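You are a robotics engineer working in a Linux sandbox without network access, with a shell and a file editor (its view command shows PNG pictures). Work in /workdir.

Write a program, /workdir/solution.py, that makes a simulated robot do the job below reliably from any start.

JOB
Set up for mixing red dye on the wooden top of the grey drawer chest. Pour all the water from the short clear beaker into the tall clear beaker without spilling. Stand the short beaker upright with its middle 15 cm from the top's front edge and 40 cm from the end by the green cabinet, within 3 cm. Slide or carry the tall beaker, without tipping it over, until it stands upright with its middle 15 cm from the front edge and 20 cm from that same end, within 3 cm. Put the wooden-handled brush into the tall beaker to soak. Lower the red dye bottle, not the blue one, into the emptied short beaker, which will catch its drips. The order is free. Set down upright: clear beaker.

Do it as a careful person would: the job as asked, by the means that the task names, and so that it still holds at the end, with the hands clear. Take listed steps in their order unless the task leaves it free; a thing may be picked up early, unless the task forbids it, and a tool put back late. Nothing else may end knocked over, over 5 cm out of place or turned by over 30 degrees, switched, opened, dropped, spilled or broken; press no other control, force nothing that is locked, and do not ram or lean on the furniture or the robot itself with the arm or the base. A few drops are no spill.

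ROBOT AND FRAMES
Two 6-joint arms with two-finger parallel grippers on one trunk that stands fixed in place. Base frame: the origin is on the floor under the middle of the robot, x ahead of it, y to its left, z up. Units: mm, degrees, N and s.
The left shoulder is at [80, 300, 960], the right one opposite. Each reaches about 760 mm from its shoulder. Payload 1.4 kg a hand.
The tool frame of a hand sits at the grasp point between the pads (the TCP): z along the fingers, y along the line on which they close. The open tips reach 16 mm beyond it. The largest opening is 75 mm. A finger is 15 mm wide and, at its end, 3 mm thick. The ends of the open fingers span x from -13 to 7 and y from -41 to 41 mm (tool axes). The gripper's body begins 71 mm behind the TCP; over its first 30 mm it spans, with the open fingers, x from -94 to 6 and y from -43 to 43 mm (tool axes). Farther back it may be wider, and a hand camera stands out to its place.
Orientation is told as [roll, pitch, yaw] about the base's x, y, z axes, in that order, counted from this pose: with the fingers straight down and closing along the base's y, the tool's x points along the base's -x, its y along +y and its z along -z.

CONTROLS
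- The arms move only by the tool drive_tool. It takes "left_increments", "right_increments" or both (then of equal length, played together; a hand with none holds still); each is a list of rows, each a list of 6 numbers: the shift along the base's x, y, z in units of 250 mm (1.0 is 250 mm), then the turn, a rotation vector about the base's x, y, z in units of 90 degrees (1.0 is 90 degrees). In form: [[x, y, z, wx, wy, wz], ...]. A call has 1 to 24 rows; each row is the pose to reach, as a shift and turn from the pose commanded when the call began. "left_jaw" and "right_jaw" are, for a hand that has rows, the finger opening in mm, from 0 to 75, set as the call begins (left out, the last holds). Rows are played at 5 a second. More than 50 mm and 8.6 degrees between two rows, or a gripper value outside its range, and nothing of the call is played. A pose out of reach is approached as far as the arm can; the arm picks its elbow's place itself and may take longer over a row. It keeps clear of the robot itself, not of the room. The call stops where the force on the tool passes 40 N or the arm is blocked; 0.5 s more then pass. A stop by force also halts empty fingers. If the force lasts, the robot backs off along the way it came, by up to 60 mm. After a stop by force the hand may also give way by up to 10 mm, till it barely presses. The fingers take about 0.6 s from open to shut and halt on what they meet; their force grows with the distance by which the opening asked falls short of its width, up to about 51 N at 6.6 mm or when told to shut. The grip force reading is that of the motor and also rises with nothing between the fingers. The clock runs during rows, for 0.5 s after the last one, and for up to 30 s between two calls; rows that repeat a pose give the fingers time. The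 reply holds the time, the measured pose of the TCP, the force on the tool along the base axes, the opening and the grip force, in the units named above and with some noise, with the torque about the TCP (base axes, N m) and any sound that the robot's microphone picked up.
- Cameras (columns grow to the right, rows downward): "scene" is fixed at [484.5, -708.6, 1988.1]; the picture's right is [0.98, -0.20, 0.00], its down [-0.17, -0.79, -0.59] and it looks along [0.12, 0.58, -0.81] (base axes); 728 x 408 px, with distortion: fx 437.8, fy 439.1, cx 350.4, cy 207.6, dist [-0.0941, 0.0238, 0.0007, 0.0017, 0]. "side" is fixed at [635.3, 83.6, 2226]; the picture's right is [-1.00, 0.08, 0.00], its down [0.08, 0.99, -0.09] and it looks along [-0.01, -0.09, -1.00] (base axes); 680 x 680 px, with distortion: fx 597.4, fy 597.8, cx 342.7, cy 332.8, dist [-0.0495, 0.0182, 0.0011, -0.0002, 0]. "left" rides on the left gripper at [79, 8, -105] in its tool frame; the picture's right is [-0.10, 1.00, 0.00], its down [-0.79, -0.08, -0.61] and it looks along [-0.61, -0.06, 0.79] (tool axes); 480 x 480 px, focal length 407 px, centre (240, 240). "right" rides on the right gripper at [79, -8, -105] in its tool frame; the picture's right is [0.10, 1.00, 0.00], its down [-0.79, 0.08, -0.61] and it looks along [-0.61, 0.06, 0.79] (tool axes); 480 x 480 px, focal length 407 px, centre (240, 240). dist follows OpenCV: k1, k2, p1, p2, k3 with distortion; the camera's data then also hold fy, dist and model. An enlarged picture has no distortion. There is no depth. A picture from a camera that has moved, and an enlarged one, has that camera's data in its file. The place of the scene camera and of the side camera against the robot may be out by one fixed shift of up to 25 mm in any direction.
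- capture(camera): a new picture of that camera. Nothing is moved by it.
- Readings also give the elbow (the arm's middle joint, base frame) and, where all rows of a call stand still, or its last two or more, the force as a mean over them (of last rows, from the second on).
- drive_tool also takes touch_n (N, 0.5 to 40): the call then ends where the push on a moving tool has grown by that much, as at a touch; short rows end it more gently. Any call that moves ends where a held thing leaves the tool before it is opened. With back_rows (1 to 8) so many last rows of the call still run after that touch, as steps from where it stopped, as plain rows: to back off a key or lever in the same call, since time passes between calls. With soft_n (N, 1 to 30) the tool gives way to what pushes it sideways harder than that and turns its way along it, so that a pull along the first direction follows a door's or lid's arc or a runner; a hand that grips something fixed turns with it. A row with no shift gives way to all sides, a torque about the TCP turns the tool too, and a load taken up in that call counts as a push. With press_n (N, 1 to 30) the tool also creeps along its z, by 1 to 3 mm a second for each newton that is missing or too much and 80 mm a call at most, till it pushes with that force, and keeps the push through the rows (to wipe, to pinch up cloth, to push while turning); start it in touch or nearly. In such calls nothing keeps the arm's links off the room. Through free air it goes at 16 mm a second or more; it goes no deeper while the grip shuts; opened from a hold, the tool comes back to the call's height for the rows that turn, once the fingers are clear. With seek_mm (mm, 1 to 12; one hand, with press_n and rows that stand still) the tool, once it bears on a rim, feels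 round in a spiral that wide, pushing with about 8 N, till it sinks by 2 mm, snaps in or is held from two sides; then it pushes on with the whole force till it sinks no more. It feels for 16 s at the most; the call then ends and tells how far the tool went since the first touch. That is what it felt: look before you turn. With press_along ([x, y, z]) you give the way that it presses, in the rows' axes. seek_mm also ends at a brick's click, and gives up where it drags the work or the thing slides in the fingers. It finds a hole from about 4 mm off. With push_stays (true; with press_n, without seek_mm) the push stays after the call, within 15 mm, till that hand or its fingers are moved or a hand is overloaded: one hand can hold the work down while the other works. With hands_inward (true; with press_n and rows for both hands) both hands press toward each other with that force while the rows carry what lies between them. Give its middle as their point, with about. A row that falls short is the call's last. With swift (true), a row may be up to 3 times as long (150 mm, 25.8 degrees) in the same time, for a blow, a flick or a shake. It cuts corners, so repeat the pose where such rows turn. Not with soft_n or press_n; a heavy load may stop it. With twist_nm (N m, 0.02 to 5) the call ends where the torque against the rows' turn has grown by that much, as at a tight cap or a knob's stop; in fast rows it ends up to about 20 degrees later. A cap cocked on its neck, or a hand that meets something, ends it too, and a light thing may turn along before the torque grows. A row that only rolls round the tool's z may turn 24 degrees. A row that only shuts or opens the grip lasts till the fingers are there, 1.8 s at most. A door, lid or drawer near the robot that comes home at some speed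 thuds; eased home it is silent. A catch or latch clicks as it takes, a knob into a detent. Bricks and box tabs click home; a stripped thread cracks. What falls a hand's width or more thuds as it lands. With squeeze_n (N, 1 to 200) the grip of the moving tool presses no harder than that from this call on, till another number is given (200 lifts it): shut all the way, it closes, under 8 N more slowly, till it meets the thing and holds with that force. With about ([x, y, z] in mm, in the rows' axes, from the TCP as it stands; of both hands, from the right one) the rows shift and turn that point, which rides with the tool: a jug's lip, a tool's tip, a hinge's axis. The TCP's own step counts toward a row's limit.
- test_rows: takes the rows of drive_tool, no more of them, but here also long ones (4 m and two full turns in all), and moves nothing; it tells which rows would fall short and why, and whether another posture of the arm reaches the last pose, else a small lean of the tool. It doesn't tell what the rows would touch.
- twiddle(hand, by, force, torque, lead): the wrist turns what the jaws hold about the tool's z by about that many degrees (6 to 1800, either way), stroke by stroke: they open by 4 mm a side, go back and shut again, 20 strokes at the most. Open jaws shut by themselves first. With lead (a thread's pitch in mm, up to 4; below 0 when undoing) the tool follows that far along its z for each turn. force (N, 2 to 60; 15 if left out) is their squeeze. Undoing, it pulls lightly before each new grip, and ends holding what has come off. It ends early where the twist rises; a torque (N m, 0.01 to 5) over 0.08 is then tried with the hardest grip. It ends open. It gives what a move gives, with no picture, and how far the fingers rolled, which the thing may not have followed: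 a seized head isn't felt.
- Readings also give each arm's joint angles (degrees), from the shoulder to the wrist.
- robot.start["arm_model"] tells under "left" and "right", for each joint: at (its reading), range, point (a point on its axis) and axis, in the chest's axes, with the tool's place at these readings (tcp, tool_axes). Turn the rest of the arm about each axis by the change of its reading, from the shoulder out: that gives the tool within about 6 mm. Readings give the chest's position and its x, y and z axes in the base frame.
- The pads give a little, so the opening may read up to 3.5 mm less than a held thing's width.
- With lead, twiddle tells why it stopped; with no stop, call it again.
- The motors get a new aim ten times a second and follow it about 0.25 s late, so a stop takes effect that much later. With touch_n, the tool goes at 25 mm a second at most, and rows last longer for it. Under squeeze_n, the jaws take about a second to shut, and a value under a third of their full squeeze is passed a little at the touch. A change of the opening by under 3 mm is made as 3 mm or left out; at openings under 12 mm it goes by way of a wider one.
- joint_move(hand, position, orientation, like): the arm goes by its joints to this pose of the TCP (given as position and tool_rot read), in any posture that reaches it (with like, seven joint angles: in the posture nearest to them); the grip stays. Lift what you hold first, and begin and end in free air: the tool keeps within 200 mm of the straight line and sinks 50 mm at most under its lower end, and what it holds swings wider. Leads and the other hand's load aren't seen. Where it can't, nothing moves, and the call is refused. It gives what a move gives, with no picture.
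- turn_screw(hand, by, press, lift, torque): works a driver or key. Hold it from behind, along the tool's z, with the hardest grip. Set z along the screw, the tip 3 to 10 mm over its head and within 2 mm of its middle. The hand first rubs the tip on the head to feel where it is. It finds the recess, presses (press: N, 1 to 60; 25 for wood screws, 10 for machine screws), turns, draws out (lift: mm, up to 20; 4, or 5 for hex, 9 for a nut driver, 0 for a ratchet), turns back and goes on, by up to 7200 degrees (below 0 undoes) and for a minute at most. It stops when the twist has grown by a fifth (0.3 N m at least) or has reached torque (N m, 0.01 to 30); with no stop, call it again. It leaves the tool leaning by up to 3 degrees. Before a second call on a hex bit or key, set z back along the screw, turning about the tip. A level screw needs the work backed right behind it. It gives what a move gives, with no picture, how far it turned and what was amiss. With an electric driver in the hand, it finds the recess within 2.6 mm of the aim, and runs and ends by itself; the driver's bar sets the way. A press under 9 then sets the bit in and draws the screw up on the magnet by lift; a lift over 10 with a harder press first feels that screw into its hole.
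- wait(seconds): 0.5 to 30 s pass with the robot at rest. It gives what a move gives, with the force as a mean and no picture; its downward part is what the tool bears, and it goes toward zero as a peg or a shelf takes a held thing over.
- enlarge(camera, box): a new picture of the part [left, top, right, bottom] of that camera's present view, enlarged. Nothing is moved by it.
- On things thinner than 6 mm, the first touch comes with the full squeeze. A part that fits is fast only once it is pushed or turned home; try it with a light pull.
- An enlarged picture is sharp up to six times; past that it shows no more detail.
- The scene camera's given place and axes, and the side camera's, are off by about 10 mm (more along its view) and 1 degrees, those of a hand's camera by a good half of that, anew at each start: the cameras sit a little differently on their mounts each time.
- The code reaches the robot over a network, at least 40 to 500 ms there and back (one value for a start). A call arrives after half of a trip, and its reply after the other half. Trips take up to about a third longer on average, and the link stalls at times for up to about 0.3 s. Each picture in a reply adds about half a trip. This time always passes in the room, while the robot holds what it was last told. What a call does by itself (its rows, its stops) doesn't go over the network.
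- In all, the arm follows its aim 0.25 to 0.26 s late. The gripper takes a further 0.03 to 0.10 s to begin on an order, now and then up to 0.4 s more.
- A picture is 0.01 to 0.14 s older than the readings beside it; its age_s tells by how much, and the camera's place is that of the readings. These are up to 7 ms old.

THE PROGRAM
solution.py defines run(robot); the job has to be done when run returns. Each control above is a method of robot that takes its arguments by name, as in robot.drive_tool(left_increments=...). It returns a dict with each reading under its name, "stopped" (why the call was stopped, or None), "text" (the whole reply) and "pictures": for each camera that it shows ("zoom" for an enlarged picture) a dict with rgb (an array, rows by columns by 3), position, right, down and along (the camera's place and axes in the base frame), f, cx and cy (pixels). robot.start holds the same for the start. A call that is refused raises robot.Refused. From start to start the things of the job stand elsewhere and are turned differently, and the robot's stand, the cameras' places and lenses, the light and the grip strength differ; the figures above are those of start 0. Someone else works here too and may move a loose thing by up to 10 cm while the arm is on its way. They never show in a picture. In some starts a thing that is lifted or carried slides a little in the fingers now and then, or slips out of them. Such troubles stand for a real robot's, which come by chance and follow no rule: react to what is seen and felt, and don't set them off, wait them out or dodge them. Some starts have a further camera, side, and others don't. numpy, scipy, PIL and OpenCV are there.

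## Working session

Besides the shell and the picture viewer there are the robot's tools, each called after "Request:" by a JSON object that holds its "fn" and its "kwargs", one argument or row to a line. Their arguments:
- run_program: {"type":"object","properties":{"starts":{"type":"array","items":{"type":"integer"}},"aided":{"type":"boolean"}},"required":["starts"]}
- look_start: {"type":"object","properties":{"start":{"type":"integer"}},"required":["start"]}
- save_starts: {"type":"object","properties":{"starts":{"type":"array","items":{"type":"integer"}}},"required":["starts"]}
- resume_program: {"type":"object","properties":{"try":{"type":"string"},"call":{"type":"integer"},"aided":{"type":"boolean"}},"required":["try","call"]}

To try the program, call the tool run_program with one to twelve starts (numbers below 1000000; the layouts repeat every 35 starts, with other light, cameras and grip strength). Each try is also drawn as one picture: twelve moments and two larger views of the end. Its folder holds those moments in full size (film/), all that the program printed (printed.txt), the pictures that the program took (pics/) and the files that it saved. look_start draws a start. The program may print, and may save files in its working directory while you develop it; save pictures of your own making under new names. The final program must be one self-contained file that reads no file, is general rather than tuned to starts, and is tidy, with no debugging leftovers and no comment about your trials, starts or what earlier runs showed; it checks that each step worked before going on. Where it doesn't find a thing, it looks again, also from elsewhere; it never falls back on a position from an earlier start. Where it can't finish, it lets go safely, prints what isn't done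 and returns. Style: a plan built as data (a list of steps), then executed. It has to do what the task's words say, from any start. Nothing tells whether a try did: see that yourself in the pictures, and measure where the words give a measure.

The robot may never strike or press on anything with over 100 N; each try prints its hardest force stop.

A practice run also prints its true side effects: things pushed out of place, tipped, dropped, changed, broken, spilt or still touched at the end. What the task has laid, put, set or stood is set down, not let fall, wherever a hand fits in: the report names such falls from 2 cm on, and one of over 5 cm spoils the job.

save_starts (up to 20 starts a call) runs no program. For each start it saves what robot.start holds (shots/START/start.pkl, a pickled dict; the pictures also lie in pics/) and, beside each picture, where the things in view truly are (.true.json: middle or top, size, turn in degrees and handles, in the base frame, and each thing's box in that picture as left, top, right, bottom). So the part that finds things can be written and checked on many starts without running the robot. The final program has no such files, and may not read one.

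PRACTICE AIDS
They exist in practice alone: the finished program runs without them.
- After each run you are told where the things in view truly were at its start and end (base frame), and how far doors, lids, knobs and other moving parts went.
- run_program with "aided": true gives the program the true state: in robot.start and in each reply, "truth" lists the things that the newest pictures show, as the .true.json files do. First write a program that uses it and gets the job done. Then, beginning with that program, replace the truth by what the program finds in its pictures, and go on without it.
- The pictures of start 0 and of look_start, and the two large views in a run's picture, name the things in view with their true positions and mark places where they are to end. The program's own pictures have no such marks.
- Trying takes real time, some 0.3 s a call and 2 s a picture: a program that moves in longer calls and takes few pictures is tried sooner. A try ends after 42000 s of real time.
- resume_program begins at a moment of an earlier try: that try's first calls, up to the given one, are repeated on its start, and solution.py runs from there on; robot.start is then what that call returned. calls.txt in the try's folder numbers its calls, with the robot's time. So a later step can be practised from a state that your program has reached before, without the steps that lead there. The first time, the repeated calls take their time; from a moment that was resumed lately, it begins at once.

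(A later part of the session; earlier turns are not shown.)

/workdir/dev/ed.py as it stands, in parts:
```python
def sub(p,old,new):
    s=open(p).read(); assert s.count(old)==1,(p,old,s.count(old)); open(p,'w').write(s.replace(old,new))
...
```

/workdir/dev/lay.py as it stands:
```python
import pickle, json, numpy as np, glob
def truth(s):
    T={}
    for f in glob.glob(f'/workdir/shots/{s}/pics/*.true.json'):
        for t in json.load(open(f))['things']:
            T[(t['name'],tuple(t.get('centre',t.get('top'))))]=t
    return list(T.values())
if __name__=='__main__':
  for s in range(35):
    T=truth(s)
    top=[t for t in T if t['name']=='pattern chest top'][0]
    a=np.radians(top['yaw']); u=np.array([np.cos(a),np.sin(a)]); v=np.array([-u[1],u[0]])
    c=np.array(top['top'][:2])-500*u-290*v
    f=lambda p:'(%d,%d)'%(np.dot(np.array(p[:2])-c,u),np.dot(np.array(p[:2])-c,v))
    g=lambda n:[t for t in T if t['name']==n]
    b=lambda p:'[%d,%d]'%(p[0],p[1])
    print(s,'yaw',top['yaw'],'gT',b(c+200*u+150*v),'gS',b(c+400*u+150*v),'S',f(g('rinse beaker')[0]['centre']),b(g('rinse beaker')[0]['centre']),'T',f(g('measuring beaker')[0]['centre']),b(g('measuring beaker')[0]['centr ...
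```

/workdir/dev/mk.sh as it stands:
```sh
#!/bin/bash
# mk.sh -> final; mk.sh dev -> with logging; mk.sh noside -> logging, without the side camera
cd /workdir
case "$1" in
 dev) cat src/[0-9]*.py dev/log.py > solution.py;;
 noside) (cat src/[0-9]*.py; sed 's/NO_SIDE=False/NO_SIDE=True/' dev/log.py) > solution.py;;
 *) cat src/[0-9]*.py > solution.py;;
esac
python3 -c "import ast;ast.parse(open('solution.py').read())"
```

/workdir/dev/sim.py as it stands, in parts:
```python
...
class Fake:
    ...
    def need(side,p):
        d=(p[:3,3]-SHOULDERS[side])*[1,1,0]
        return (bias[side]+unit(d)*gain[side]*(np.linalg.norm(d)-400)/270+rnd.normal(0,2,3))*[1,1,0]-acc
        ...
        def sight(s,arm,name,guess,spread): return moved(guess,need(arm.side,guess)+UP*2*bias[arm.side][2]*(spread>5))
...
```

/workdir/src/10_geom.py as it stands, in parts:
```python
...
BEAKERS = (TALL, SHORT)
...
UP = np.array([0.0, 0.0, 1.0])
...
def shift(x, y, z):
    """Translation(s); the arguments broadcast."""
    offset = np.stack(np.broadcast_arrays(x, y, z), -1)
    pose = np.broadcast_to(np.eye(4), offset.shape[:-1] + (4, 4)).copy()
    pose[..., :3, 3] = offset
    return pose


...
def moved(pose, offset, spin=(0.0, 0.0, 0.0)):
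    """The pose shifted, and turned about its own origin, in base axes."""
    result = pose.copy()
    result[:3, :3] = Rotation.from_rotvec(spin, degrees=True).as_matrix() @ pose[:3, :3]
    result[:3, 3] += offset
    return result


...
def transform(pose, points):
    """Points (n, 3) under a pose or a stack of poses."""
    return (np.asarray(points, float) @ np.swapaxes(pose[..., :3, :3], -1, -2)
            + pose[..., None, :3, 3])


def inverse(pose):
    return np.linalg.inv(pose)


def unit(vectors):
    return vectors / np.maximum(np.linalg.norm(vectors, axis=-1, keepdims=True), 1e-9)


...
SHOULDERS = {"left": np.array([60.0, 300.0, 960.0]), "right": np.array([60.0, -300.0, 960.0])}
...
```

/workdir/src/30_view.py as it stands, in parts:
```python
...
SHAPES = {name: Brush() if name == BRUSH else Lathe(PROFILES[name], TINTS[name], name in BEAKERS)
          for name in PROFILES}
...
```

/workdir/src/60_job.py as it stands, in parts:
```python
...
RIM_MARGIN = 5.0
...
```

```bash
cd /workdir; cat src/30_view.py
```

```text
# ------------------------------------------------------------------------------ seeing

FINGER_OUTLINE = ((-28, 37.6, -13), (-6, 37.4, 14.5), (4, 37.7, 15.8), (6.3, 39.9, 16),
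                  (7, 44.3, -13.2), (7.8, 52.7, -35.2))
PLAIN, COOL, WARM, WOODEN, REDDISH, BLUISH, YELLOW, DARK = range(8)

# The tint in which a thing's outline stands out from its ground: (up to z, tint).
TINTS = {
    TALL: ((150, COOL),),
    SHORT: ((100, COOL),),
    RED: ((110, REDDISH), (130, DARK)),
    BLUE: ((110, BLUISH), (130, DARK)),
    BRUSH: ((33, YELLOW), (58, COOL), (188, PLAIN)),
}

# The coloured part by which a lying thing is spotted: its tint, and its way to the middle.
MARKS = {BRUSH: (YELLOW, 77.0), RED: (REDDISH, -25.0)}


def blurred(image, sigma):
    return cv2.GaussianBlur(image, (0, 0), sigma)


def camera_pose(picture):
    pose = np.eye(4)
    pose[:3] = np.column_stack([picture[key] for key in ("right", "down", "along", "position")])
    return pose


def lens(picture):
    """The camera matrix and the distortion, as OpenCV takes them."""
    matrix = np.array([[picture["f"], 0, picture["cx"]],
                       [0, picture.get("fy", picture["f"]), picture["cy"]], [0, 0, 1]])
    return matrix, np.array(picture.get("dist", np.zeros(5)), float)


class View:
    """A picture without distortion, with its camera's pose, its edges and its tints."""

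    def __init__(self, picture):
        self.f, self.centre = picture["f"], np.array([picture["cx"], picture["cy"]])
        self.pose = camera_pose(picture)
        rgb = np.asarray(picture["rgb"], np.float32)
        if "dist" in picture:
            rgb = cv2.undistort(rgb, *lens(picture), None, lens({**picture, "fy": self.f})[0])
        red, green, blue = cv2.split(np.log(blurred(rgb, 1.0) + 14))
        light, warmth = (red + green + blue) / 3, red - blue
        redness = ramp(red - green, 0.55, 0.95) - ramp(-warmth, -0.05, 0.3)
        self.tints = np.dstack([0 * light, -7 * warmth, 7 * warmth, 3 * ramp(warmth, 0.3, 0.7),
                                3 * redness, -3 * redness, 3 * ramp(green - blue, 0.6, 0.95),
                                -3 * light])
        self.edges = self.thin_edges([light, warmth, green - (red + blue) / 2])
        self.cover = np.full(light.shape, np.inf, np.float32)
        self.levels = {}

    @staticmethod
    def thin_edges(channels):
        """Edges one pixel wide, each as its strength times the cosine and the sine of
        twice its normal's angle."""
        slope = sum((cv2.Sobel(c, -1, 1, 0) + 1j * cv2.Sobel(c, -1, 0, 1)) ** 2 for c in channels)
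        energy, angle = np.abs(slope), np.angle(slope) / 2
        rows, columns = np.indices(energy.shape, dtype=np.float32)
        beside = [cv2.remap(energy, columns + s * np.cos(angle), rows + s * np.sin(angle),
                            cv2.INTER_LINEAR) for s in (-1, 1)]
        grain = np.clip(6 * np.median(energy), 0.02, 0.1)
        edges = (energy >= np.maximum(*beside)) * slope / (energy + grain)
        return np.dstack([edges.real, edges.imag]).astype(np.float32)

    def level(self, blur):
        """The edges and the tints, blurred by about that many pixels."""
        blur = 2 ** (np.round(2 * np.log2(np.clip(blur, 1, 24))) / 2)
        if blur not in self.levels:
            edges = 4 * blur * (blurred(self.edges, blur) - blurred(self.edges, 3 * blur))
            self.levels[blur] = edges, blurred(self.tints, 0.6 * blur), blur
        return self.levels[blur]

    def pixels(self, points):
        """The pixels and the depths of points in the base frame."""
        local = (points - self.pose[:3, 3]) @ self.pose[:3, :3]
        depth = np.maximum(local[..., 2], 1.0)
        return self.f * local[..., :2] / depth[..., None] + self.centre, depth

    @staticmethod
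    def sample(image, pixels, *channel):
        column, row = (np.clip(pixels[..., k] + 0.5, 0, image.shape[1 - k] - 1).astype(np.intp)
                       for k in (0, 1))
        return image[(row, column, *channel)]

    def hide(self, spheres):
        """Note spheres, as rows of (x, y, z, radius), that hide what lies behind them."""
        pixels, depths = self.pixels(spheres[:, :3])
        for k in np.argsort(-depths):
            if depths[k] > 2 * spheres[k, 3]:
                cv2.circle(self.cover, pixels[k].round().astype(int).tolist(),
                           int(self.f * spheres[k, 3] / depths[k]), float(depths[k]), -1)

    def without(self, things):
        """This view with these things blanked out, so that nothing else is taken for them."""
        view = copy(self)
        view.cover = self.cover.copy()
        for name, pose in things.items():
            pixels, depths = self.pixels(transform(pose, thing_spheres(name)[:, :3]))
            if depths.min() > 30:
                hull = cv2.convexHull(pixels.round().astype(np.int32))
                cv2.fillConvexPoly(view.cover, hull, 0)
                cv2.polylines(view.cover, [hull], True, 0, int(7 * self.f / depths.mean()) + 1)
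        return view

    def shows(self, name, pose):
        """The share of a thing's outline that would be in sight."""
        return self.evidence(SHAPES[name], pose[None], 1.5)[1][0]

    def evidence(self, shape, poses, blur):
        """For each pose of a shape: how well the picture matches the part of its outline
        that is in sight, and which share of the outline that is. blur is in mm."""
        eye = np.einsum("nij,ni->nj", poses[:, :3, :3], self.pose[:3, 3] - poses[:, :3, 3])
        middle, reach, inner, shown, tint = shape.outline(eye)
        pixels, depth = self.pixels(transform(poses, middle))
        tangent = self.pixels(transform(poses, middle + reach))[0] - pixels
        weight = shown * np.linalg.norm(tangent, axis=-1) * depth
        normal = unit(tangent[..., ::-1] * [1, -1])
        inward = self.pixels(transform(poses, inner))[0] - pixels
        normal *= np.sign((inward * normal).sum(-1, keepdims=True))
        edges, tints, blur = self.level(blur * self.f / np.median(depth[:, 0]))
        edge = cv2.remap(edges, pixels.astype(np.float32), None, cv2.INTER_LINEAR)
        edge = (edge[..., 0] * (normal[..., 0] ** 2 - normal[..., 1] ** 2)
                + edge[..., 1] * 2 * normal[..., 0] * normal[..., 1])
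        step = normal * (1.5 + blur)
        outside, *insides = (self.sample(tints, pixels + way, tint)
                             for way in (-step, step, step + shape.solid * inward))
        contrast = np.tanh(np.array(insides) - outside).mean(0)
        size = np.array(self.cover.shape[::-1])
        seen = weight * ((np.abs(pixels - size / 2) < size / 2 - 3).all(-1)
                         & (depth < self.sample(self.cover, pixels)))
        count = 1 + (tint != PLAIN)
        in_sight = (seen * count).sum(1) + 1e-9
        match = (seen * (np.tanh(1.3 * edge) + contrast)).sum(1) / in_sight
        return match, in_sight / ((weight * count).sum(1) + 1e-9)


class Lathe:
    """The outline of a thing that is round about its z axis, or that much flatter along x."""
    solid = 0.5

    def __init__(self, profile, tints, clear=False, flatness=1.0):
        low, high = profile[0][0], profile[-1][0]
        corners = np.array([(low, 0), *profile, (high, 0)], float)
        self.middle, self.clear, self.scale = UP * (low + high) / 2, clear, (flatness, 1, 1)
        faces = np.diff(corners, axis=0)
        normals = unit(faces[:, ::-1] * [-1, 1])
        self.sides = np.array([(*(corner + face * (k + 0.5) / count), *(face / count), *normal)
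                               for corner, face, normal in zip(corners, faces, normals)
                               for count in [int(np.ceil(face[0] / 12 - 0.1))]
                               for k in range(count)]).T
        self.rings = np.array([(*corner, 2 * np.pi * k / count, 2 * np.pi / count, *below, *above)
                               for corner, below, above in zip(corners[1:], normals, normals[1:])
                               for count in [int(corner[1] / 2) + 4] for k in range(count)]).T
        heights = np.concatenate([self.sides[0], self.sides[0], self.rings[0]])
        limits, tints = np.transpose(tints)
        self.tint = tints[np.searchsorted(limits, heights)]
        self.inner = np.outer(np.clip(heights, low + 6, high - 6), UP)

    @staticmethod
    def around(z, radius, angle):
        return np.stack(np.broadcast_arrays(radius * np.cos(angle), radius * np.sin(angle), z), -1)

    def outline(self, eye):
        """As seen from each eye point: the middles of short lines, their lengths as vectors,
        points on their inner sides, how well they show, and the tint inside them."""
        x, y, height = (eye / self.scale).T[..., None]
        distance, bearing = np.hypot(x, y) + 1e-6, np.arctan2(y, x)
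        z, radius, rise, widening, up, out = self.sides
        cosine = (radius - (height - z) * up / out) / distance
        grazing = np.arccos(np.clip(cosine, -1, 1))
        parts = [(self.around(z, radius, angle), self.around(rise, widening, angle),
                  np.abs(cosine) < 1, True) for angle in (bearing - grazing, bearing + grazing)]
        z, radius, angle, arc, *normals = self.rings
        below, above = (up * (height - z) + out * (distance * np.cos(angle) - radius) > 0
                        for up, out in (normals[:2], normals[2:]))
        parts.append((self.around(z, radius, bearing + angle),
                      self.around(0, radius * arc, bearing + angle + np.pi / 2),
                      (below != above) | self.clear, below != above))
        middle, reach, shown = (np.concatenate([part[k] for part in parts], 1) for k in range(3))
        outer = np.concatenate([np.broadcast_to(part[3], part[2].shape) for part in parts], 1)
        return (middle * self.scale, reach * self.scale, self.inner,
                shown * np.where(self.tint == PLAIN, 0.4, 1.0), np.where(outer, self.tint, PLAIN))


class Brush:
    """The outline of a flat head on a round handle."""
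    solid = Lathe.solid
    middle = UP * HEIGHT[BRUSH] / 2
    parts = (Lathe(PROFILES[BRUSH][:2], TINTS[BRUSH], flatness=0.5),
             Lathe(PROFILES[BRUSH][2:], TINTS[BRUSH]))

    def outline(self, eye):
        pairs = zip(*(part.outline(eye) for part in self.parts))
        return [np.concatenate(pair, axis) for pair, axis in zip(pairs, (1, 1, 0, 1, 1))]


def dashes(corners, spacing):
    """The middles of short lines along these corners, and their lengths as vectors."""
    corners = np.asarray(corners, float)
    return np.swapaxes([(start + (end - start) * (k + 0.5) / count, (end - start) / count)
                        for start, end in zip(corners, corners[1:])
                        for count in [int(np.linalg.norm(end - start) / spacing) + 1]
                        for k in range(count)], 0, 1)


class Slab:
    """The outline of the wooden top."""
    solid = 0.02

    def __init__(self):
        self.corners = np.array([(0, 0, 0), (1, 0, 0), (1, 1, 0), (0, 1, 0), (0, 0, 0)]) * (*TOP_SIZE, 0)
        self.middle = self.corners[2] / 2
        self.lines, self.reach = dashes(self.corners, 40.0)

    def outline(self, eye):
        side_shows = ((eye[:, None] - self.lines) * np.cross(self.reach, UP)).sum(-1) > 0
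        lines = self.lines - TOP_THICKNESS * side_shows[..., None] * UP
        return lines, self.reach, self.middle[None], 1.0, np.full(len(self.lines), WOODEN)


class Fingers:
    """The outline of the wide open fingers in the tool frame, as the hand's camera sees it."""
    solid = 0.3
    middle = HAND_CAMERA

    def __init__(self):
        lines, reach = dashes(FINGER_OUTLINE, 3.0)
        inner = (lines + np.mean(FINGER_OUTLINE, 0)) / 2
        self.parts = [np.concatenate([part, part * [1, -1, 1]]) for part in (lines, reach, inner)]

    def outline(self, eye):
        return *self.parts, 1.0, np.full(len(self.parts[0]), DARK)


SHAPES = {name: Brush() if name == BRUSH else Lathe(PROFILES[name], TINTS[name], name in BEAKERS)
          for name in PROFILES}
HANDLE = Lathe(((95, 8.5), (188, 8.5)), ((188, WARM),))
SLAB, FINGERS = Slab(), Fingers()


@dataclass
class Sighting:
    pose: np.ndarray
    match: float
    in_sight: float


def fit(views, shape, guess, spread, blur, seeds=None, pivot=None):
    """The pose near the guess in which a shape explains the views best.

    spread holds how far the guess may be off: three shifts and three turns in the frame
    pivot, or else in base axes about the shape's middle. The search begins at the seeds
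    (such changes), if given, and under that much blur, which is then taken away by stages.
    """
    spread = np.asarray(spread, float)
    pivot = shift(*transform(guess, [shape.middle])[0]) if pivot is None else pivot
    lever = np.linalg.norm(shape.middle) * np.pi / 180
    worth = 60 / np.clip(sum(view.evidence(shape, guess[None], blur)[1] for view in views), 0.1, 1)
    random = np.random.default_rng(0)

    def poses_of(changes):
        poses = shift(*changes[:, :3].T)
        poses[:, :3, :3] = Rotation.from_rotvec(changes[:, 3:], degrees=True).as_matrix()
        return pivot @ poses @ (inverse(pivot) @ guess)

    def merit(changes):
        poses = poses_of(changes)
        looks = (view.evidence(shape, poses, blur) for view in views)
        return (worth * sum((match - 0.2) * share for match, share in looks)
                - 0.5 * ((changes / np.maximum(spread, 1e-6)) ** 2).sum(1))

    changes = random.normal(0, 1, (2500, 6)) * spread if seeds is None else seeds
    while True:
        merits = np.concatenate([merit(changes[k:k + 2500]) for k in range(0, len(changes), 2500)])
        best = changes[np.argsort(-merits)[:30]]
        if blur < 0.5:
            break
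        blur *= 0.78
        parent, a, b = best[random.integers(0, len(best), (3, 300))]
        jitter = np.minimum(0.7 * blur / np.repeat((1, lever), 3), 0.5 * spread)
        changes = np.concatenate([best, parent + 0.6 * (a - b) * random.random((300, 1))
                                  + jitter * random.normal(0, 1, (300, 6))])
    pose = poses_of(best[:1])
    match, share = np.concatenate([view.evidence(shape, pose, 1.5) for view in views], 1)
    return Sighting(pose[0], match @ share / (share.sum() + 1e-9), share.sum())


def fit_sparingly(view, shape, guess, spreads, pivot=None):
    """The fit within the first spread, unless a later, wider one matches clearly better."""
    best = None
    for spread in spreads:
        sighting = fit([view], shape, guess, spread, 2.5 + spread[0] / 4, pivot=pivot)
        if best is None or sighting.match > best.match + 0.12:
            best = sighting
        if best.match > 0.7:
            break
    return best


def grid(*ranges):
    """Changes for fit: all mixes of these shifts along x and y and turns about z."""
    x, y, spin = mixes(*ranges)
    return np.column_stack([x, y, 0 * x, 0 * x, 0 * x, spin])


def find_top(view):
    """The top's pose as a fixed camera sees it, wherever it stands before the robot."""
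    ahead = shift(600.0, 0.0, TOP_HEIGHT) @ turn("z", -90.0) @ shift(*-SLAB.middle)
    seeds = grid(np.arange(-350, 351, 50), np.arange(-750, 751, 50), np.arange(-63, 64, 7))
    rough = fit([view], SLAB, ahead, (500, 800, 45, 1.3, 1.3, 60), 40.0, seeds)
    return fit([view], SLAB, rough.pose, (25, 25, 25, 1.3, 1.3, 1.5), 14.0)


def levelling(view, top):
    """The change to a camera's pose that brings the top it sees level and to its height."""
    eye = shift(*view.pose[:3, 3])
    spin = np.degrees(np.cross(top[:3, 2], UP))
    change = moved(eye, np.zeros(3), spin) @ inverse(eye)
    return shift(0.0, 0.0, TOP_HEIGHT - (change @ top)[2, 3]) @ change


def revisit(views, name, pose):
    """Look for a thing about where it stood."""
    return fit(views, SHAPES[name], pose, (9, 9, 0, 0, 0, 5 * (lean(pose) > 45)), 4.0)


def search(views, scene, name, upright):
    """Look for a thing all over the top, but rather near where it was last seen."""
    spots = transform(scene.top, grid(np.arange(-40, TOP_SIZE[0], 12),
                                      np.arange(-40, TOP_SIZE[1], 12), [0])[:, :3])
    x, y, _ = scene.things.get(name, scene.top)[:3, 3]
    guess, spins = scene.spot(x, y), np.zeros(len(spots))
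    if not upright:
        tint, to_middle = MARKS[name]
        marked = sum(view.sample(view.level(2)[1], view.pixels(spots + 12 * UP)[0], tint)
                     for view in views)
        guess, spins = guess @ lying(name, 0.0), np.tile(np.arange(-180.0, 180, 6), 60)
        spots = (np.repeat(spots[np.argsort(-marked)[:60]], 60, axis=0)
                 + to_middle * turn("z", spins)[:, :3, 0])
    middle = transform(guess, [SHAPES[name].middle])[0]
    seeds = np.column_stack([(spots - middle)[:, :2], np.zeros((len(spots), 3)), spins])
    far = 250.0 if name in scene.things else 5000.0
    return fit(views, SHAPES[name], guess, (far, far, 0, 0, 0, 0 if upright else 1000), 6.0, seeds)


def find_handle(views, tall):
    """The brush's handle in the tall beaker's mouth, leaning any way."""
    tilt, way = mixes(range(0, 33, 2), np.radians(range(0, 360, 6)))
    direction = np.column_stack([np.cos(way), np.sin(way), 0 * way])
    slid = np.interp(tilt, (14, 30), (0, -36))[:, None]
    seeds = np.hstack([slid * direction, tilt[:, None] * np.cross(UP, direction)])
    upright = shift(*tall[:3, 3] + FLOOR_THICKNESS * UP)
    return fit(views, HANDLE, upright, (25, 25, 2, 25, 25, 0), 3.0, seeds, upright)


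class Eyes:
    """The cameras, with what has been learnt about how they really sit."""

    def __init__(self, robot, arms):
        self.robot, self.arms = robot, arms
        self.pictures = robot.start["pictures"]
        self.corrections = {}
        self.mounts = {side: inverse(arm.pose) @ camera_pose(self.pictures[side])
                       for side, arm in arms.items()}

    def hand_view(self, arm):
        view = View(self.robot.capture(camera=arm.side)["pictures"][arm.side])
        view.pose = arm.pose @ self.mounts[arm.side]
        fingers = finger_spheres(arm.width)
        view.hide(np.column_stack([transform(arm.pose, fingers[:, :3]), fingers[:, 3]]))
        return view

    def finger_view(self, arm):
        """A hand camera's view in the tool frame, with the fingers not masked."""
        view = View(self.robot.capture(camera=arm.side)["pictures"][arm.side])
        view.pose = self.mounts[arm.side]
        return view

    def tie_to_fingers(self, arm, views):
        """Correct a hand camera's mount by where it sees the open fingers."""
        fingers = fit(views, FINGERS, np.eye(4), (5, 4, 7, 0.4, 0.4, 0.4), 3.0)
        if fingers.match > 0.4:
            self.mounts[arm.side] = inverse(fingers.pose) @ self.mounts[arm.side]

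    def hide_arms(self, view):
        view.hide(np.concatenate([arm_spheres(side, arm.pose, arm.width)
                                  for side, arm in self.arms.items()]))
        return view

    def tie_to_top(self):
        """Correct the fixed cameras by where they see the top. Gives its pose, or None."""
        sightings = []
        for camera in sorted({"scene", "side"} & set(self.pictures)):
            view = self.hide_arms(View(self.robot.capture(camera=camera)["pictures"][camera]))
            top = find_top(view)
            if top.match > 0.62 and top.in_sight > 0.45:
                sightings.append((top.match, camera, top.pose, levelling(view, top.pose) @ top.pose))
        if not sightings:
            return None
        *_, surest = max(sightings)
        agreeing = [sighting for sighting in sightings if apart(sighting[3], surest) < 80]
        mean = np.mean([level for *_, level in agreeing], axis=0)
        top = shift(*mean[:2, 3], TOP_HEIGHT) @ turn("z", heading(mean[:, 0]))
        self.corrections = {camera: top @ inverse(pose) for _, camera, pose, _ in agreeing}
        return top

    def fixed_views(self, points):
        """Pictures of these points from the fixed cameras, enlarged as far as they fit."""
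        views = []
        for camera, correction in self.corrections.items():
            picture = self.pictures[camera]
            local = transform(inverse(correction @ camera_pose(picture)), points)
            pixels = cv2.projectPoints(local, np.zeros(3), np.zeros(3), *lens(picture))[0][:, 0]
            low, high = np.clip([pixels.min(0), pixels.max(0)], 0, picture["rgb"].shape[1::-1])
            if (high - low).min() > 30:
                reply = self.robot.enlarge(camera=camera, box=[int(x) for x in (*low, *high)])
                view = View(reply["pictures"]["zoom"])
                view.pose = correction @ view.pose
                views.append(self.hide_arms(view))
        return views

    def shift_all(self, change):
        self.corrections = {camera: change @ correction
                            for camera, correction in self.corrections.items()}
```

```bash
cd /workdir; cat dev/sim.py dev/simall.sh dev/log.py dev/ed.py dev/place.py
```

```text
# kinematic stand-in: no pictures, the job's own scene is the truth
import base
from base import *
S=pickle.load(open('/workdir/dev/scenes.pkl','rb'))
class Fake:
    class Refused(Exception): pass
    def __init__(s):
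        s.cmd={k:v.copy() for k,v in REST.items()}; s.pose=dict(s.cmd); s.w={'left':75.,'right':75.}; s.start=s.read(''); s.t=0; s.mingap=99
    def read(s,text):
        r={'stopped':None,'text':text}
        for k,p in s.pose.items():
            r[k+'_position']=p[:3,3]; r[k+'_tool_rot']=Rotation.from_matrix((p@FINGERS_DOWN)[:3,:3]).as_euler('xyz',degrees=True); r[k+'_gripper_width']=s.w[k]
        return r
    def wait(s,seconds): pass
    def drive_tool(s,**k):
        side='left' if 'left_increments' in k else 'right'; c0=s.cmd[side]; arm=JOB.arms[side]; prev=c0; text=''
        s.w[side]=k[side+'_jaw'] or {TALL:5,SHORT:5,RED:25,BRUSH:17}[JOB.cur]
        for i,row in enumerate(k[side+'_increments']):
            r=np.array(row)*ROW_UNITS; p=moved(c0,r[:3],r[3:]); o,sp=difference(prev,p); prev=p; s.t+=.2
            if np.linalg.norm(o)>50 or np.linalg.norm(sp)>8.6: raise s.Refused('row too long')
            sl=posture(side,p[None])[0][0]
            if sl<-3: text='out of reach: row %d short by %.1f mm'%(i+1,-2*sl); s.cmd[side]=s.pose[side]; break
            s.cmd[side]=s.pose[side]=p
            if arm.load:
                low=(p@arm.load[1])[2,3] if lean(p@arm.load[1])<45 else p[2,3]-15
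                if low<JOB.scene.top[2,3]: s.pose[side]=moved(p,UP*(JOB.scene.top[2,3]-low))
        s.t+=.7
        return s.read(text)
def trial(lay,seed,verbose=False):
    global JOB
    rnd=np.random.default_rng(lay*1000+seed); out=[]
    gain={k:rnd.normal(9,6) for k in SHOULDERS}; bias={k:rnd.normal(0,6,3) for k in SHOULDERS}; acc=np.zeros(3)
    state=dict(move=rnd.integers(0,8),looks=0,turned=False)
    def need(side,p):
        d=(p[:3,3]-SHOULDERS[side])*[1,1,0]
        return (bias[side]+unit(d)*gain[side]*(np.linalg.norm(d)-400)/270+rnd.normal(0,2,3))*[1,1,0]-acc
    class J(Job):
        def __init__(s,robot):
            global JOB; JOB=s
            s.eyes=Eyes.__new__(Eyes); s.eyes.corrections={}; s.robot=robot; s.arms={k:Arm(robot,k) for k in SHOULDERS}; s.scene=Scene(S[lay][0],dict(S[lay][1]),doubt=20.)
        def take_stock(s):
            s.realign(UP*(920-s.scene.top[2,3]))
            for n,p in s.scene.things.items():
                if n!=BRUSH: s.scene.things[n]=standing(*p[:2,3])
        def views_of_top(s): return []
        def survey(s,*a): return []
        def realign(s,o): acc[:2]+=o[:2]; Job.realign(s,o)
        def look_closer(s,arm,step,way):
            s.cur=step.name; state['turned']=False; w=Job.look_closer(s,arm,step,way)
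            out.append('%s%s%s%.0f'%(step.name[0].upper(),'' if step.aside is None else '~',w.side[0],lean(w.grip@FINGERS_DOWN))); return w
        def travel(s,arm,target):
            if arm.load and arm.load[0]!=BRUSH:
                w=route(arm.side,s.scene.without(arm.load[0]),arm.aim,target,arm.width,arm.load)
                if w:
                    p=along(w,5.,5.)@arm.load[1]; h=p[:,2,3]-s.scene.top[2,3]; d=np.linalg.norm(np.diff(p[:,:2,3],axis=0),axis=1)
                    out.append('(%d:%.0f/%.0f)'%(len(w),d[h[1:]>28].sum(),d.sum()))
            Job.travel(s,arm,target)
        def confirm(s,views,load=None):
            state['looks']+=1
            if state['looks']-1==state['move'] and not s.scene.container_of(s.cur):
                for _ in range(100):
                    a=rnd.uniform(0,7); old=s.scene.things[s.cur]; p=moved(old,rnd.uniform(40,100)*np.array([np.cos(a),np.sin(a),0]))
                    body=transform(p,thing_spheres(s.cur)[:,:3]); far=lambda q:min(apart(q,shift(*x)) for x in SHOULDERS.values())
                    if transform(inverse(s.scene.top),body)[:,:2].min()>10 and far(p)<max(far(old),660) and all(distance_to(n,q,body).min()>25 for n,q in s.scene.without(s.cur).things.items()):
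                        s.scene=s.scene.with_thing(s.cur,p); raise Setback('moved')
        def sight(s,arm,name,guess,spread): return moved(guess,need(arm.side,guess)+UP*2*bias[arm.side][2]*(spread>5))
        def check_hold(s,arm):
            if not state['turned']: state['turned']=True; arm.load=arm.load[0],turn('y',rnd.normal(0,5))@shift(rnd.normal(0,2),0.,rnd.normal(0,3))@arm.load[1]
        def check_load(s,arm):
            s.check_hold(arm); s.realign(need(arm.side,arm.pose))
    def pr(*a):
        t=' '.join(map(str,a))
        if verbose: print(t)
        if not t.startswith('Plan'): out.append('['+t.replace('Setback: ','')[:60]+']')
    old=base.Job; base.Job=J; base.print=pr; t=time.time(); f=Fake()
    try: base.run(f)
    finally: base.Job=old
    print('%2d/%d %3.0fs t%3.0f'%(lay,seed,time.time()-t,f.t),*out,flush=True)
if __name__=='__main__':
    import warnings; warnings.simplefilter('ignore')
    for seed in eval(sys.argv[2]):
        for lay in eval(sys.argv[1]): trial(lay,seed,len(sys.argv)>3)
export OMP_NUM_THREADS=1 OPENBLAS_NUM_THREADS=1; cd /workdir/dev
(python3 sim.py "range(0,35,2)" "$1" > /tmp/f1.txt 2>&1 & python3 sim.py "range(1,35,2)" "$1" > /tmp/f2.txt 2>&1; wait); sort -n -s /tmp/f1.txt /tmp/f2.txt | cut -c1-400


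# ---- development logging
import pickle, sys, traceback
LOG=[]; CALLS=[0,0.0]; NO_SIDE=False
import builtins
_F=[]
def say(*a):
    if not _F: _F.append(open('log.txt','w'))
    builtins.print(*a,file=_F[0],flush=True)
def print(*a):
    say(*a); t=' '.join(map(str,a))
    if not t.startswith('Plan'): builtins.print('t%.0f c%d'%(CALLS[1],CALLS[0]),t[:150])
class _Proxy:
    def __init__(s,robot):
        s._r=robot; s.start=dict(robot.start); s.Refused=robot.Refused
        if NO_SIDE: s.start['pictures']={k:v for k,v in robot.start['pictures'].items() if k!='side'}
    def __getattr__(s,n):
        def call(**k):
            r=getattr(s._r,n)(**k); CALLS[0]+=1; CALLS[1]=r.get('clock',CALLS[1])
            for p in r.get('pictures',{}).values(): p['call']=CALLS[0]; p['cam']=k.get('camera'); p['truth']=r.get('truth')
            extra=[l for l in r['text'].split('\n') if not l.startswith(('left_','right_','chest','clock','left joints','right joints'))]
            if n=='drive_tool' and (r['stopped'] or extra): say('   !!',CALLS,r['stopped'],extra)
            return r
        return call
_vi=View.__init__
def _init(s,p): _vi(s,p); s.meta={k:v for k,v in p.items() if k!='rgb'}; s.hidden=[]
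View.__init__=_init
_vh=View.hide
def _hide(s,sp): _vh(s,sp); s.hidden.append(sp)
View.hide=_hide
_fit=fit
def fit(views,shape,guess,spread,blur,seeds=None,pivot=None):
    r=_fit(views,shape,guess,spread,blur,seeds,pivot); f=sys._getframe(1); who=f.f_code.co_name
    while who in('fit_sparingly','revisit','stayed'): f=f.f_back; who=f.f_code.co_name
    if who=='plainness': return r
    if who=='search' and f.f_back.f_code.co_name=='plainness': return r
    name=([n for n,s in SHAPES.items() if s is shape] or ['top' if shape is SLAB else 'handle' if shape is HANDLE else 'fingers'])[0]
    LOG.append(dict(who=who,name=name,views=[(v.meta,v.pose.copy(),list(v.hidden)) for v in views],guess=guess,spread=spread,blur=blur,pivot=pivot,pose=r.pose,match=r.match,share=r.in_sight,t=CALLS[1],top=JOB[0].scene.top if JOB and JOB[0].scene else None))
    d=np.concatenate(difference(guess,r.pose)); d[:3]=transform(r.pose,[shape.middle])[0]-transform(guess,[shape.middle])[0]
    if who in('search','confirm','locate'): say('      %d %s %s %.2f/%.2f d%.0f'%(len(LOG)-1,who,name[:5],r.match,r.in_sight,np.hypot(*d[:2])))
    else: say('    %d %s %s m %.2f/%.2f'%(len(LOG)-1,who,name,r.match,r.in_sight),d.round(1).tolist())
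    return r
JOB=[]
def _wrap(cls,n,tell):
    old=getattr(cls,n)
    def new(s,*a,**k):
        r=old(s,*a,**k); tell(s,r,*a); return r
    setattr(cls,n,new)
def _arm(tag): return lambda s,r,*a: say('  %s %s t%.0f c%d'%(tag,s.side,CALLS[1],CALLS[0]),s.pose[:3,3].round().astype(int).tolist(),'err',np.concatenate(difference(s.aim,s.pose)).round().astype(int).tolist(),'lead',s.lead.round().astype(int).tolist(),'w',s.width)
for _n in ('settle','set_jaw'): _wrap(Arm,_n,_arm(_n))
_wrap(Arm,'sink',lambda s,r,h:_arm('sink %.0f->%.0f'%(h,r))(s,r))
_wrap(Job,'check_load',lambda s,r,a:say('  load: lean %.1f level %.1f'%(lean(a.pose@a.load[1]),s.scene.top[2,3]-920)))
_wrap(Job,'__init__',lambda s,r,*a:JOB.append(s))
_rw=required_way
def required_way(sc,st,sides):
    r=_rw(sc,st,sides); say('== %s: %s pitch %.0f cost %.0f'%(st,r.side,lean(r.grip@FINGERS_DOWN),r.cost)); return r
_wrap(Job,'realign',lambda s,r,o:say('  realign',np.round(o,1)))
_wrap(Job,'check_hold',lambda s,r,a:say('  hold: lean %.1f w %.1f tcp in thing'%(lean(a.pose@a.load[1]),a.width),inverse(a.load[1])[:3,3].round(1),'err',np.concatenate(difference(a.aim,a.pose)).round().astype(int).tolist()))
_run=run
def run(robot):
    try: _run(_Proxy(robot))
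    except Exception: traceback.print_exc(file=sys.stdout)
    finally: pickle.dump(LOG,open('log.pkl','wb'))
    sc=JOB[0].scene
    if sc.top is not None: print('END',{n[:5]:(inverse(sc.top)@p)[:2,3].round().tolist() for n,p in sc.things.items()},CALLS)
def sub(p,old,new):
    s=open(p).read(); assert s.count(old)==1,(p,old,s.count(old)); open(p,'w').write(s.replace(old,new))
def span(p,a,b,new):
    s=open(p).read(); i=s.index(a); j=s.index(b,i) if b else len(s); open(p,'w').write(s[:i]+new+s[j:])
G,P,R,V,A,J=['/workdir/src/'+n+'.py' for n in('10_geom','20_plan','25_route','30_view','40_arm','60_job')]
# true top-frame history of the beakers
from show import *
for d in sorted(sum((glob.glob('/workdir/runs/%s*'%a) for a in sys.argv[1:]),[])):
    _,L=load(d); T={}
    for e in L:
        for meta,_,_ in e['views']:
            if meta.get('truth'): T[meta['call']]=meta['truth']
    tops=[t for k in T for t in T[k] if t['name']=='pattern chest top']
    if not tops: continue
    top=tops[0]; inv=inverse(shift(*top['top'])@turn('z',top['yaw'])@shift(-530.,-320.,0.))
    print(d.split('/')[-1])
    for n,g,h in(('measuring beaker',(200,150),75),('rinse beaker',(400,150),50)):
        out=[];last=None
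        for k in sorted(T):
            for t in T[k]:
                if t['name']==n:
                    p=transform(inv,[t['centre']])[0]-(*g,h)
                    if np.hypot(*p[:2])<45 and (last is None or np.abs(p-last).max()>1.5): out.append('c%d(%.0f,%.0f%s)'%(k,p[0],p[1],',z%.0f'%p[2] if p[2]>1 else '')); last=p
        print('   ',n[:5],*out)
```

```bash
cd /workdir/dev; cat base.py; python3 - <<'E'
from ed import *
sub('/workdir/dev/sim.py',"return moved(guess,need(arm.side,guess)+UP*2*bias[arm.side][2]*(spread>5))",
 "\n            p=moved(guess,need(arm.side,guess)+UP*2*bias[arm.side][2]*(spread>5))\n            if spread<=5: return moved(p,-RIM_MARGIN*UP*(name in BEAKERS))\n            m=shift(*transform(p,[SHAPES[name].middle])[0]); d=unit((p[:3,3]-SHOULDERS[arm.side])*[1,1,0]); t=tilt[arm.side]\n            return moved(m,np.zeros(3),d*t[0]+np.cross(UP,d)*t[1])@inverse(m)@p")
sub('/workdir/dev/sim.py',"acc=np.zeros(3)","acc=np.zeros(3); tilt={k:np.random.default_rng(lay*77+seed+len(k)).normal(0,2.5,2) for k in SHOULDERS}")
sub('/workdir/dev/sim.py',"def sight(s,arm,name,guess,spread): \n","def sight(s,arm,name,guess,spread):\n")
E
grep -h "sight .* beaker" ../runs/020_start*/log.txt | head -40
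```

```text
from scipy import ndimage, optimize
import sys,glob,json,pickle,time
sys.path.insert(0,'/workdir/dev')
from lay import truth
exec(''.join(open(f).read() for f in sorted(glob.glob('/workdir/src/[0-9]*.py'))))
standing=lambda x,y:shift(x,y,920.)
def scene_from_truth(T,blue=None):
    top=[t for t in T if t['name']=='pattern chest top'][0]
    TOP=shift(*top['top'])@turn('z',top['yaw'])@shift(-530.,-320.,0.)
    g=lambda n:[t for t in T if t['name']==n]
    th={TALL:standing(*g('measuring beaker')[0]['centre'][:2]),SHORT:standing(*g('rinse beaker')[0]['centre'][:2])}
    d=g('dye bottle'); th[RED]=standing(*d[0]['centre'][:2])
    if len(d)>1: th[BLUE]=standing(*d[1]['centre'][:2])
    elif blue is not None: th[BLUE]=standing(*blue)
    b=g('cement brush')[0]; a=np.radians(b['yaw'])
    th[BRUSH]=lying(BRUSH,b['centre'][0]+94*np.cos(a),b['centre'][1]+94*np.sin(a),b['yaw']+180)
    return Scene(TOP,th)
def start(s): return pickle.load(open(f'/workdir/shots/{s}/start.pkl','rb'))
def draw(img,view,shape,pose,col=(0,255,0),s=1):
    eye=transform(inverse(pose),[view.pose[:3,3]])
    m,r,i,shown,tint=shape.outline(eye)
    a=view.pixels(transform(pose[None],m-r*.3))[0][0]; b=view.pixels(transform(pose[None],m+r*.3))[0][0]
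    shown=np.broadcast_to(shown,(1,len(a)))[0]
    for p,q,k in zip(a,b,shown):
        if k and np.abs(p).max()<5000: cv2.line(img,tuple(((p+.5)*s*16-8).astype(int).tolist()),tuple(((q+.5)*s*16-8).astype(int).tolist()),col,1,cv2.LINE_AA,4)
def bgr(pic):
    rgb=pic['rgb']
    if 'dist' in pic:
        K=lambda fy:np.array([[pic['f'],0,pic['cx']],[0,fy,pic['cy']],[0,0,1]])
        rgb=cv2.undistort(rgb,K(pic['fy']),np.array(pic['dist']),None,K(pic['f']))
    return np.ascontiguousarray(rgb[...,::-1])
```

```bash
cd /workdir; ls runs | tail -14; grep -h "beaker m" runs/020_start1[01]*/log.txt | grep -v "check_" | head -40; (cd dev; nohup bash simall.sh "[0]" > /tmp/sim0.txt 2>&1 &)
```

```text
019_start96
019_start97
020_start107
020_start109
020_start111
020_start116
020_start128
020_start133
020_start135
020_start137
020_start138
020_start139
020_start88
020_start90
    14 look tall beaker m 0.60/0.63 [0.3, 15.2, 11.0, -2.3, 6.6, 0.0]
    15 look tall beaker m 0.43/0.68 [23.4, 22.8, 8.3, -2.0, 7.0, 0.0]
    14 look tall beaker m 0.77/0.55 [15.0, -19.2, -2.5, 0.2, -0.1, 0.0]
    15 look tall beaker m 0.77/0.55 [14.8, -19.1, -2.5, 0.2, -0.1, 0.0]
    16 look tall beaker m 0.73/0.23 [4.1, 2.9, 0.5, -0.3, 0.0, 0.0]
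    17 look tall beaker m 0.70/0.26 [10.2, 1.6, -0.1, -0.3, -0.3, 0.0]
    18 find_load tall beaker m 0.69/0.22 [-2.5, 1.2, 4.9, -0.7, 0.5, -0.6]
    19 find_load tall beaker m 0.70/0.23 [12.8, -4.0, 11.8, -5.0, -11.8, 0.9]
    20 find_load tall beaker m 0.77/0.96 [-14.6, -6.7, -7.2, 5.2, 11.3, -0.1]
    25 find_load tall beaker m 0.64/0.21 [-0.0, -3.5, -6.8, -0.2, 0.8, -0.4]
    26 find_load tall beaker m 0.63/0.97 [-1.2, 8.7, 2.3, -0.4, -1.6, 0.8]
    46 look tall beaker m 0.70/0.46 [-5.4, 1.9, -4.7, 0.7, 0.2, 0.0]
    47 look tall beaker m 0.69/0.46 [-6.0, 1.9, -4.2, 1.0, 0.5, 0.0]
    48 look tall beaker m 0.78/0.30 [-2.1, -1.8, -0.8, -0.4, -0.4, 0.0]
    49 look tall beaker m 0.78/0.30 [-2.3, -1.8, -0.5, -0.4, -0.4, -0.0]
    50 find_load tall beaker m 0.79/0.22 [8.6, 1.2, 1.7, -0.1, -0.2, 1.6]
    51 find_load tall beaker m 0.78/0.23 [10.7, 0.7, -2.0, -0.5, -1.0, 0.9]
    52 find_load tall beaker m 0.71/0.97 [-15.3, -0.1, -0.2, -0.5, 0.8, -1.4]
    57 find_load tall beaker m 0.67/0.26 [2.6, 0.7, -0.3, 0.7, -1.0, -1.6]
    58 find_load tall beaker m 0.63/0.98 [-3.5, -1.5, -1.0, -0.9, 1.0, -0.8]
    73 look short beaker m 0.85/0.57 [-20.3, -5.7, -2.4, 0.1, 0.0, 0.0]
    74 look short beaker m 0.81/0.57 [-13.7, -9.0, -4.5, -0.1, -0.4, 0.0]
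    75 look short beaker m 0.80/0.39 [-2.3, 5.5, 0.6, 0.1, -0.1, 0.0]
    76 look short beaker m 0.80/0.41 [-1.8, 5.3, 1.0, 0.9, 0.3, -0.0]
    77 find_load short beaker m 0.79/0.53 [0.1, -0.4, 1.9, 1.8, -0.2, 3.9]
    78 find_load short beaker m 0.75/0.51 [0.2, 0.5, -2.8, -1.3, 4.0, -1.4]
    79 find_load short beaker m 0.64/0.79 [-1.2, -6.2, -0.9, 0.3, -3.6, -0.8]
    84 find_load short beaker m 0.76/0.50 [1.8, 2.0, 1.6, 0.7, -0.1, 0.4]
    85 find_load short beaker m 0.52/0.72 [-1.1, -4.7, -1.5, -2.7, 0.5, -0.6]
    90 find_load short beaker m 0.71/0.51 [-3.0, -1.3, 0.3, -1.6, 5.1, -1.5]
    91 find_load short beaker m 0.59/0.90 [2.2, 3.4, -0.4, 2.3, -5.9, 2.1]
    96 find_load short beaker m 0.74/0.50 [-0.8, 1.7, -1.3, 1.4, 1.7, 1.4]
    97 find_load short beaker m 0.69/0.56 [3.1, 0.6, -0.3, -0.2, 2.3, 3.2]
    98 find_load short beaker m 0.76/0.52 [-4.2, -0.7, 1.5, -0.1, 0.3, -0.1]
    99 find_load short beaker m 0.73/0.52 [-0.3, -0.1, -0.6, -0.2, -3.8, -1.2]
    100 find_load short beaker m 0.72/0.79 [9.4, 0.9, 0.4, -0.1, -0.2, -0.4]
    14 look tall beaker m 0.85/0.59 [-5.4, -10.7, 4.8, -2.4, 0.1, 0.0]
    15 look tall beaker m 0.84/0.59 [-5.3, -10.6, 4.7, -2.2, 0.3, 0.0]
    16 look tall beaker m 0.75/0.26 [-0.9, -1.3, 3.3, 0.9, 0.7, -0.0]
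    17 look tall beaker m 0.70/0.28 [6.3, -6.1, 3.2, 1.1, 0.5, -0.0]
```

```bash
cd /workdir; dev/mk.sh noside; sleep 400; cat /tmp/f1.txt /tmp/f2.txt | cut -c1-300
```

```text
 0/0  14s t213 Tl64 (3:0/390) Sl43 (3:26/91) (3:28/96) Rl60 (5:393/397) Bl85 [All is done.]
 2/0  32s t251 T~r46 (2:0/242) [moved] Tl40 (2:0/218) Sl49 (3:31/172) (3:21/85) Rl55 (4:154/230) Bl80 [All is done.]
 4/0  20s t226 Tl61 (3:0/460) Sl49 (5:27/192) (3:25/96) Rl65 (5:168/186) [moved] Bl80 [All is done.]
 6/0  16s t228 Tl55 (9:183/639) Sl46 (3:16/44) (3:24/86) Rl65 (6:245/339) Bl90 [All is done.]
 8/0  50s t296 T~r55 (2:0/235) R~l55 (2:0/255) Tl52 (7:128/462) Sl52 (3:42/72) (3:19/96) Rl65 (5:211/374) [moved] Bl80 [All is done.]
10/0  69s t263 T~r46 (2:0/158) [moved] Sl49 (3:25/91) (3:17/69) Rl80 (5:137/327) Tl37 (6:243/439) Bl80 [All is done.]
12/0  39s t254 [moved] T~r58 (2:0/137) Tl49 (2:0/298) Sl58 (3:27/100) (3:21/94) Rl70 (4:405/406) Bl85 [All is done.]
14/0  27s t261 Tl52 (7:0/484) Sl49 (3:26/133) (3:29/100) Rl60 (4:203/238) [moved] B~l75 Bl100 [All is done.]
16/0  32s t241 R~l50 (2:0/244) Tl58 (3:0/431) Sl43 (3:34/120) (3:24/93) Rl60 (4:321/435) Bl85 [All is done.]
18/0  33s t259 T~r55 (4:265/390) [moved] Tl40 (2:0/161) Sl52 (3:28/189) (4:22/83) Rl65 (6:377/419) Br105 [All is done.]
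20/0  25s t237 [no way to stand the tall beaker at its place] [moved] Tl74 (6:157/368) Sl52 (3:30/63) (4:18/104) Rl75 (4:272/275) Bl80 [All is done.]
 1/0  26s t262 T~r72 (2:0/217) [moved] Tl55 (3:0/279) Sl58 (3:23/83) (3:29/109) Rl70 (7:377/450) Bl85 [All is done.]
 3/0  48s t274 B~r90 Tr64 (4:0/605) Sr58 (3:34/266) (3:30/109) Rr85 (6:146/307) [moved] Br95 [All is done.]
 5/0  43s t285 B~r120 T~r49 (3:0/217) Tl40 (2:0/175) Sl52 (3:32/113) (3:27/82) Rl75 (4:404/407) Br95 [All is done.]
 7/0  45s t303 T~r64 (5:0/563) Tl46 (2:0/39) Sl58 (3:38/107) (4:24/84) Rl70 (4:131/188) [moved] B~r90 Br110 [All is done.]
 9/0  36s t262 B~l105 Tl61 (4:0/515) Sl40 (3:27/132) (3:19/92) [moved] Rl70 (5:106/239) Bl100 [All is done.]
11/0  48s t259 T~r40 (2:0/164) Tl49 (6:232/428) [moved] Sl52 (3:29/130) (3:18/86) Rl80 (6:209/296) Bl85 [All is done.]
13/0  30s t244 R~l55 (2:0/373) Tl61 (3:0/280) Sl52 (3:27/130) (3:18/95) Rl65 (5:171/181) Bl95 [All is done.]
15/0  15s t219 Tl43 (6:225/456) Sl49 (3:23/132) (3:29/119) Bl80 Rl80 (5:240/316) [All is done.]
17/0  26s t219 Tl72 (3:0/528) Sl55 (3:27/203) (3:23/92) Rl60 (4:131/207) Bl80 [All is done.]
19/0  28s t257 B~r90 Tr52 (4:0/515) Sr55 (3:33/152) (3:22/143) Rr70 (6:271/309) Br90 [All is done.]
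21/0  14s t217 Tr61 (3:0/369) Sr46 (3:31/73) (3:19/93) Rr75 (6:443/446) Br85 [All is done.]
23/0  45s t277 T~r43 (2:0/88) R~l50 (2:0/168) Tl55 (4:0/461) Sl49 (3:29/180) (3:21/92) Rl60 (4:334/335) Bl90 [All is done.]
```

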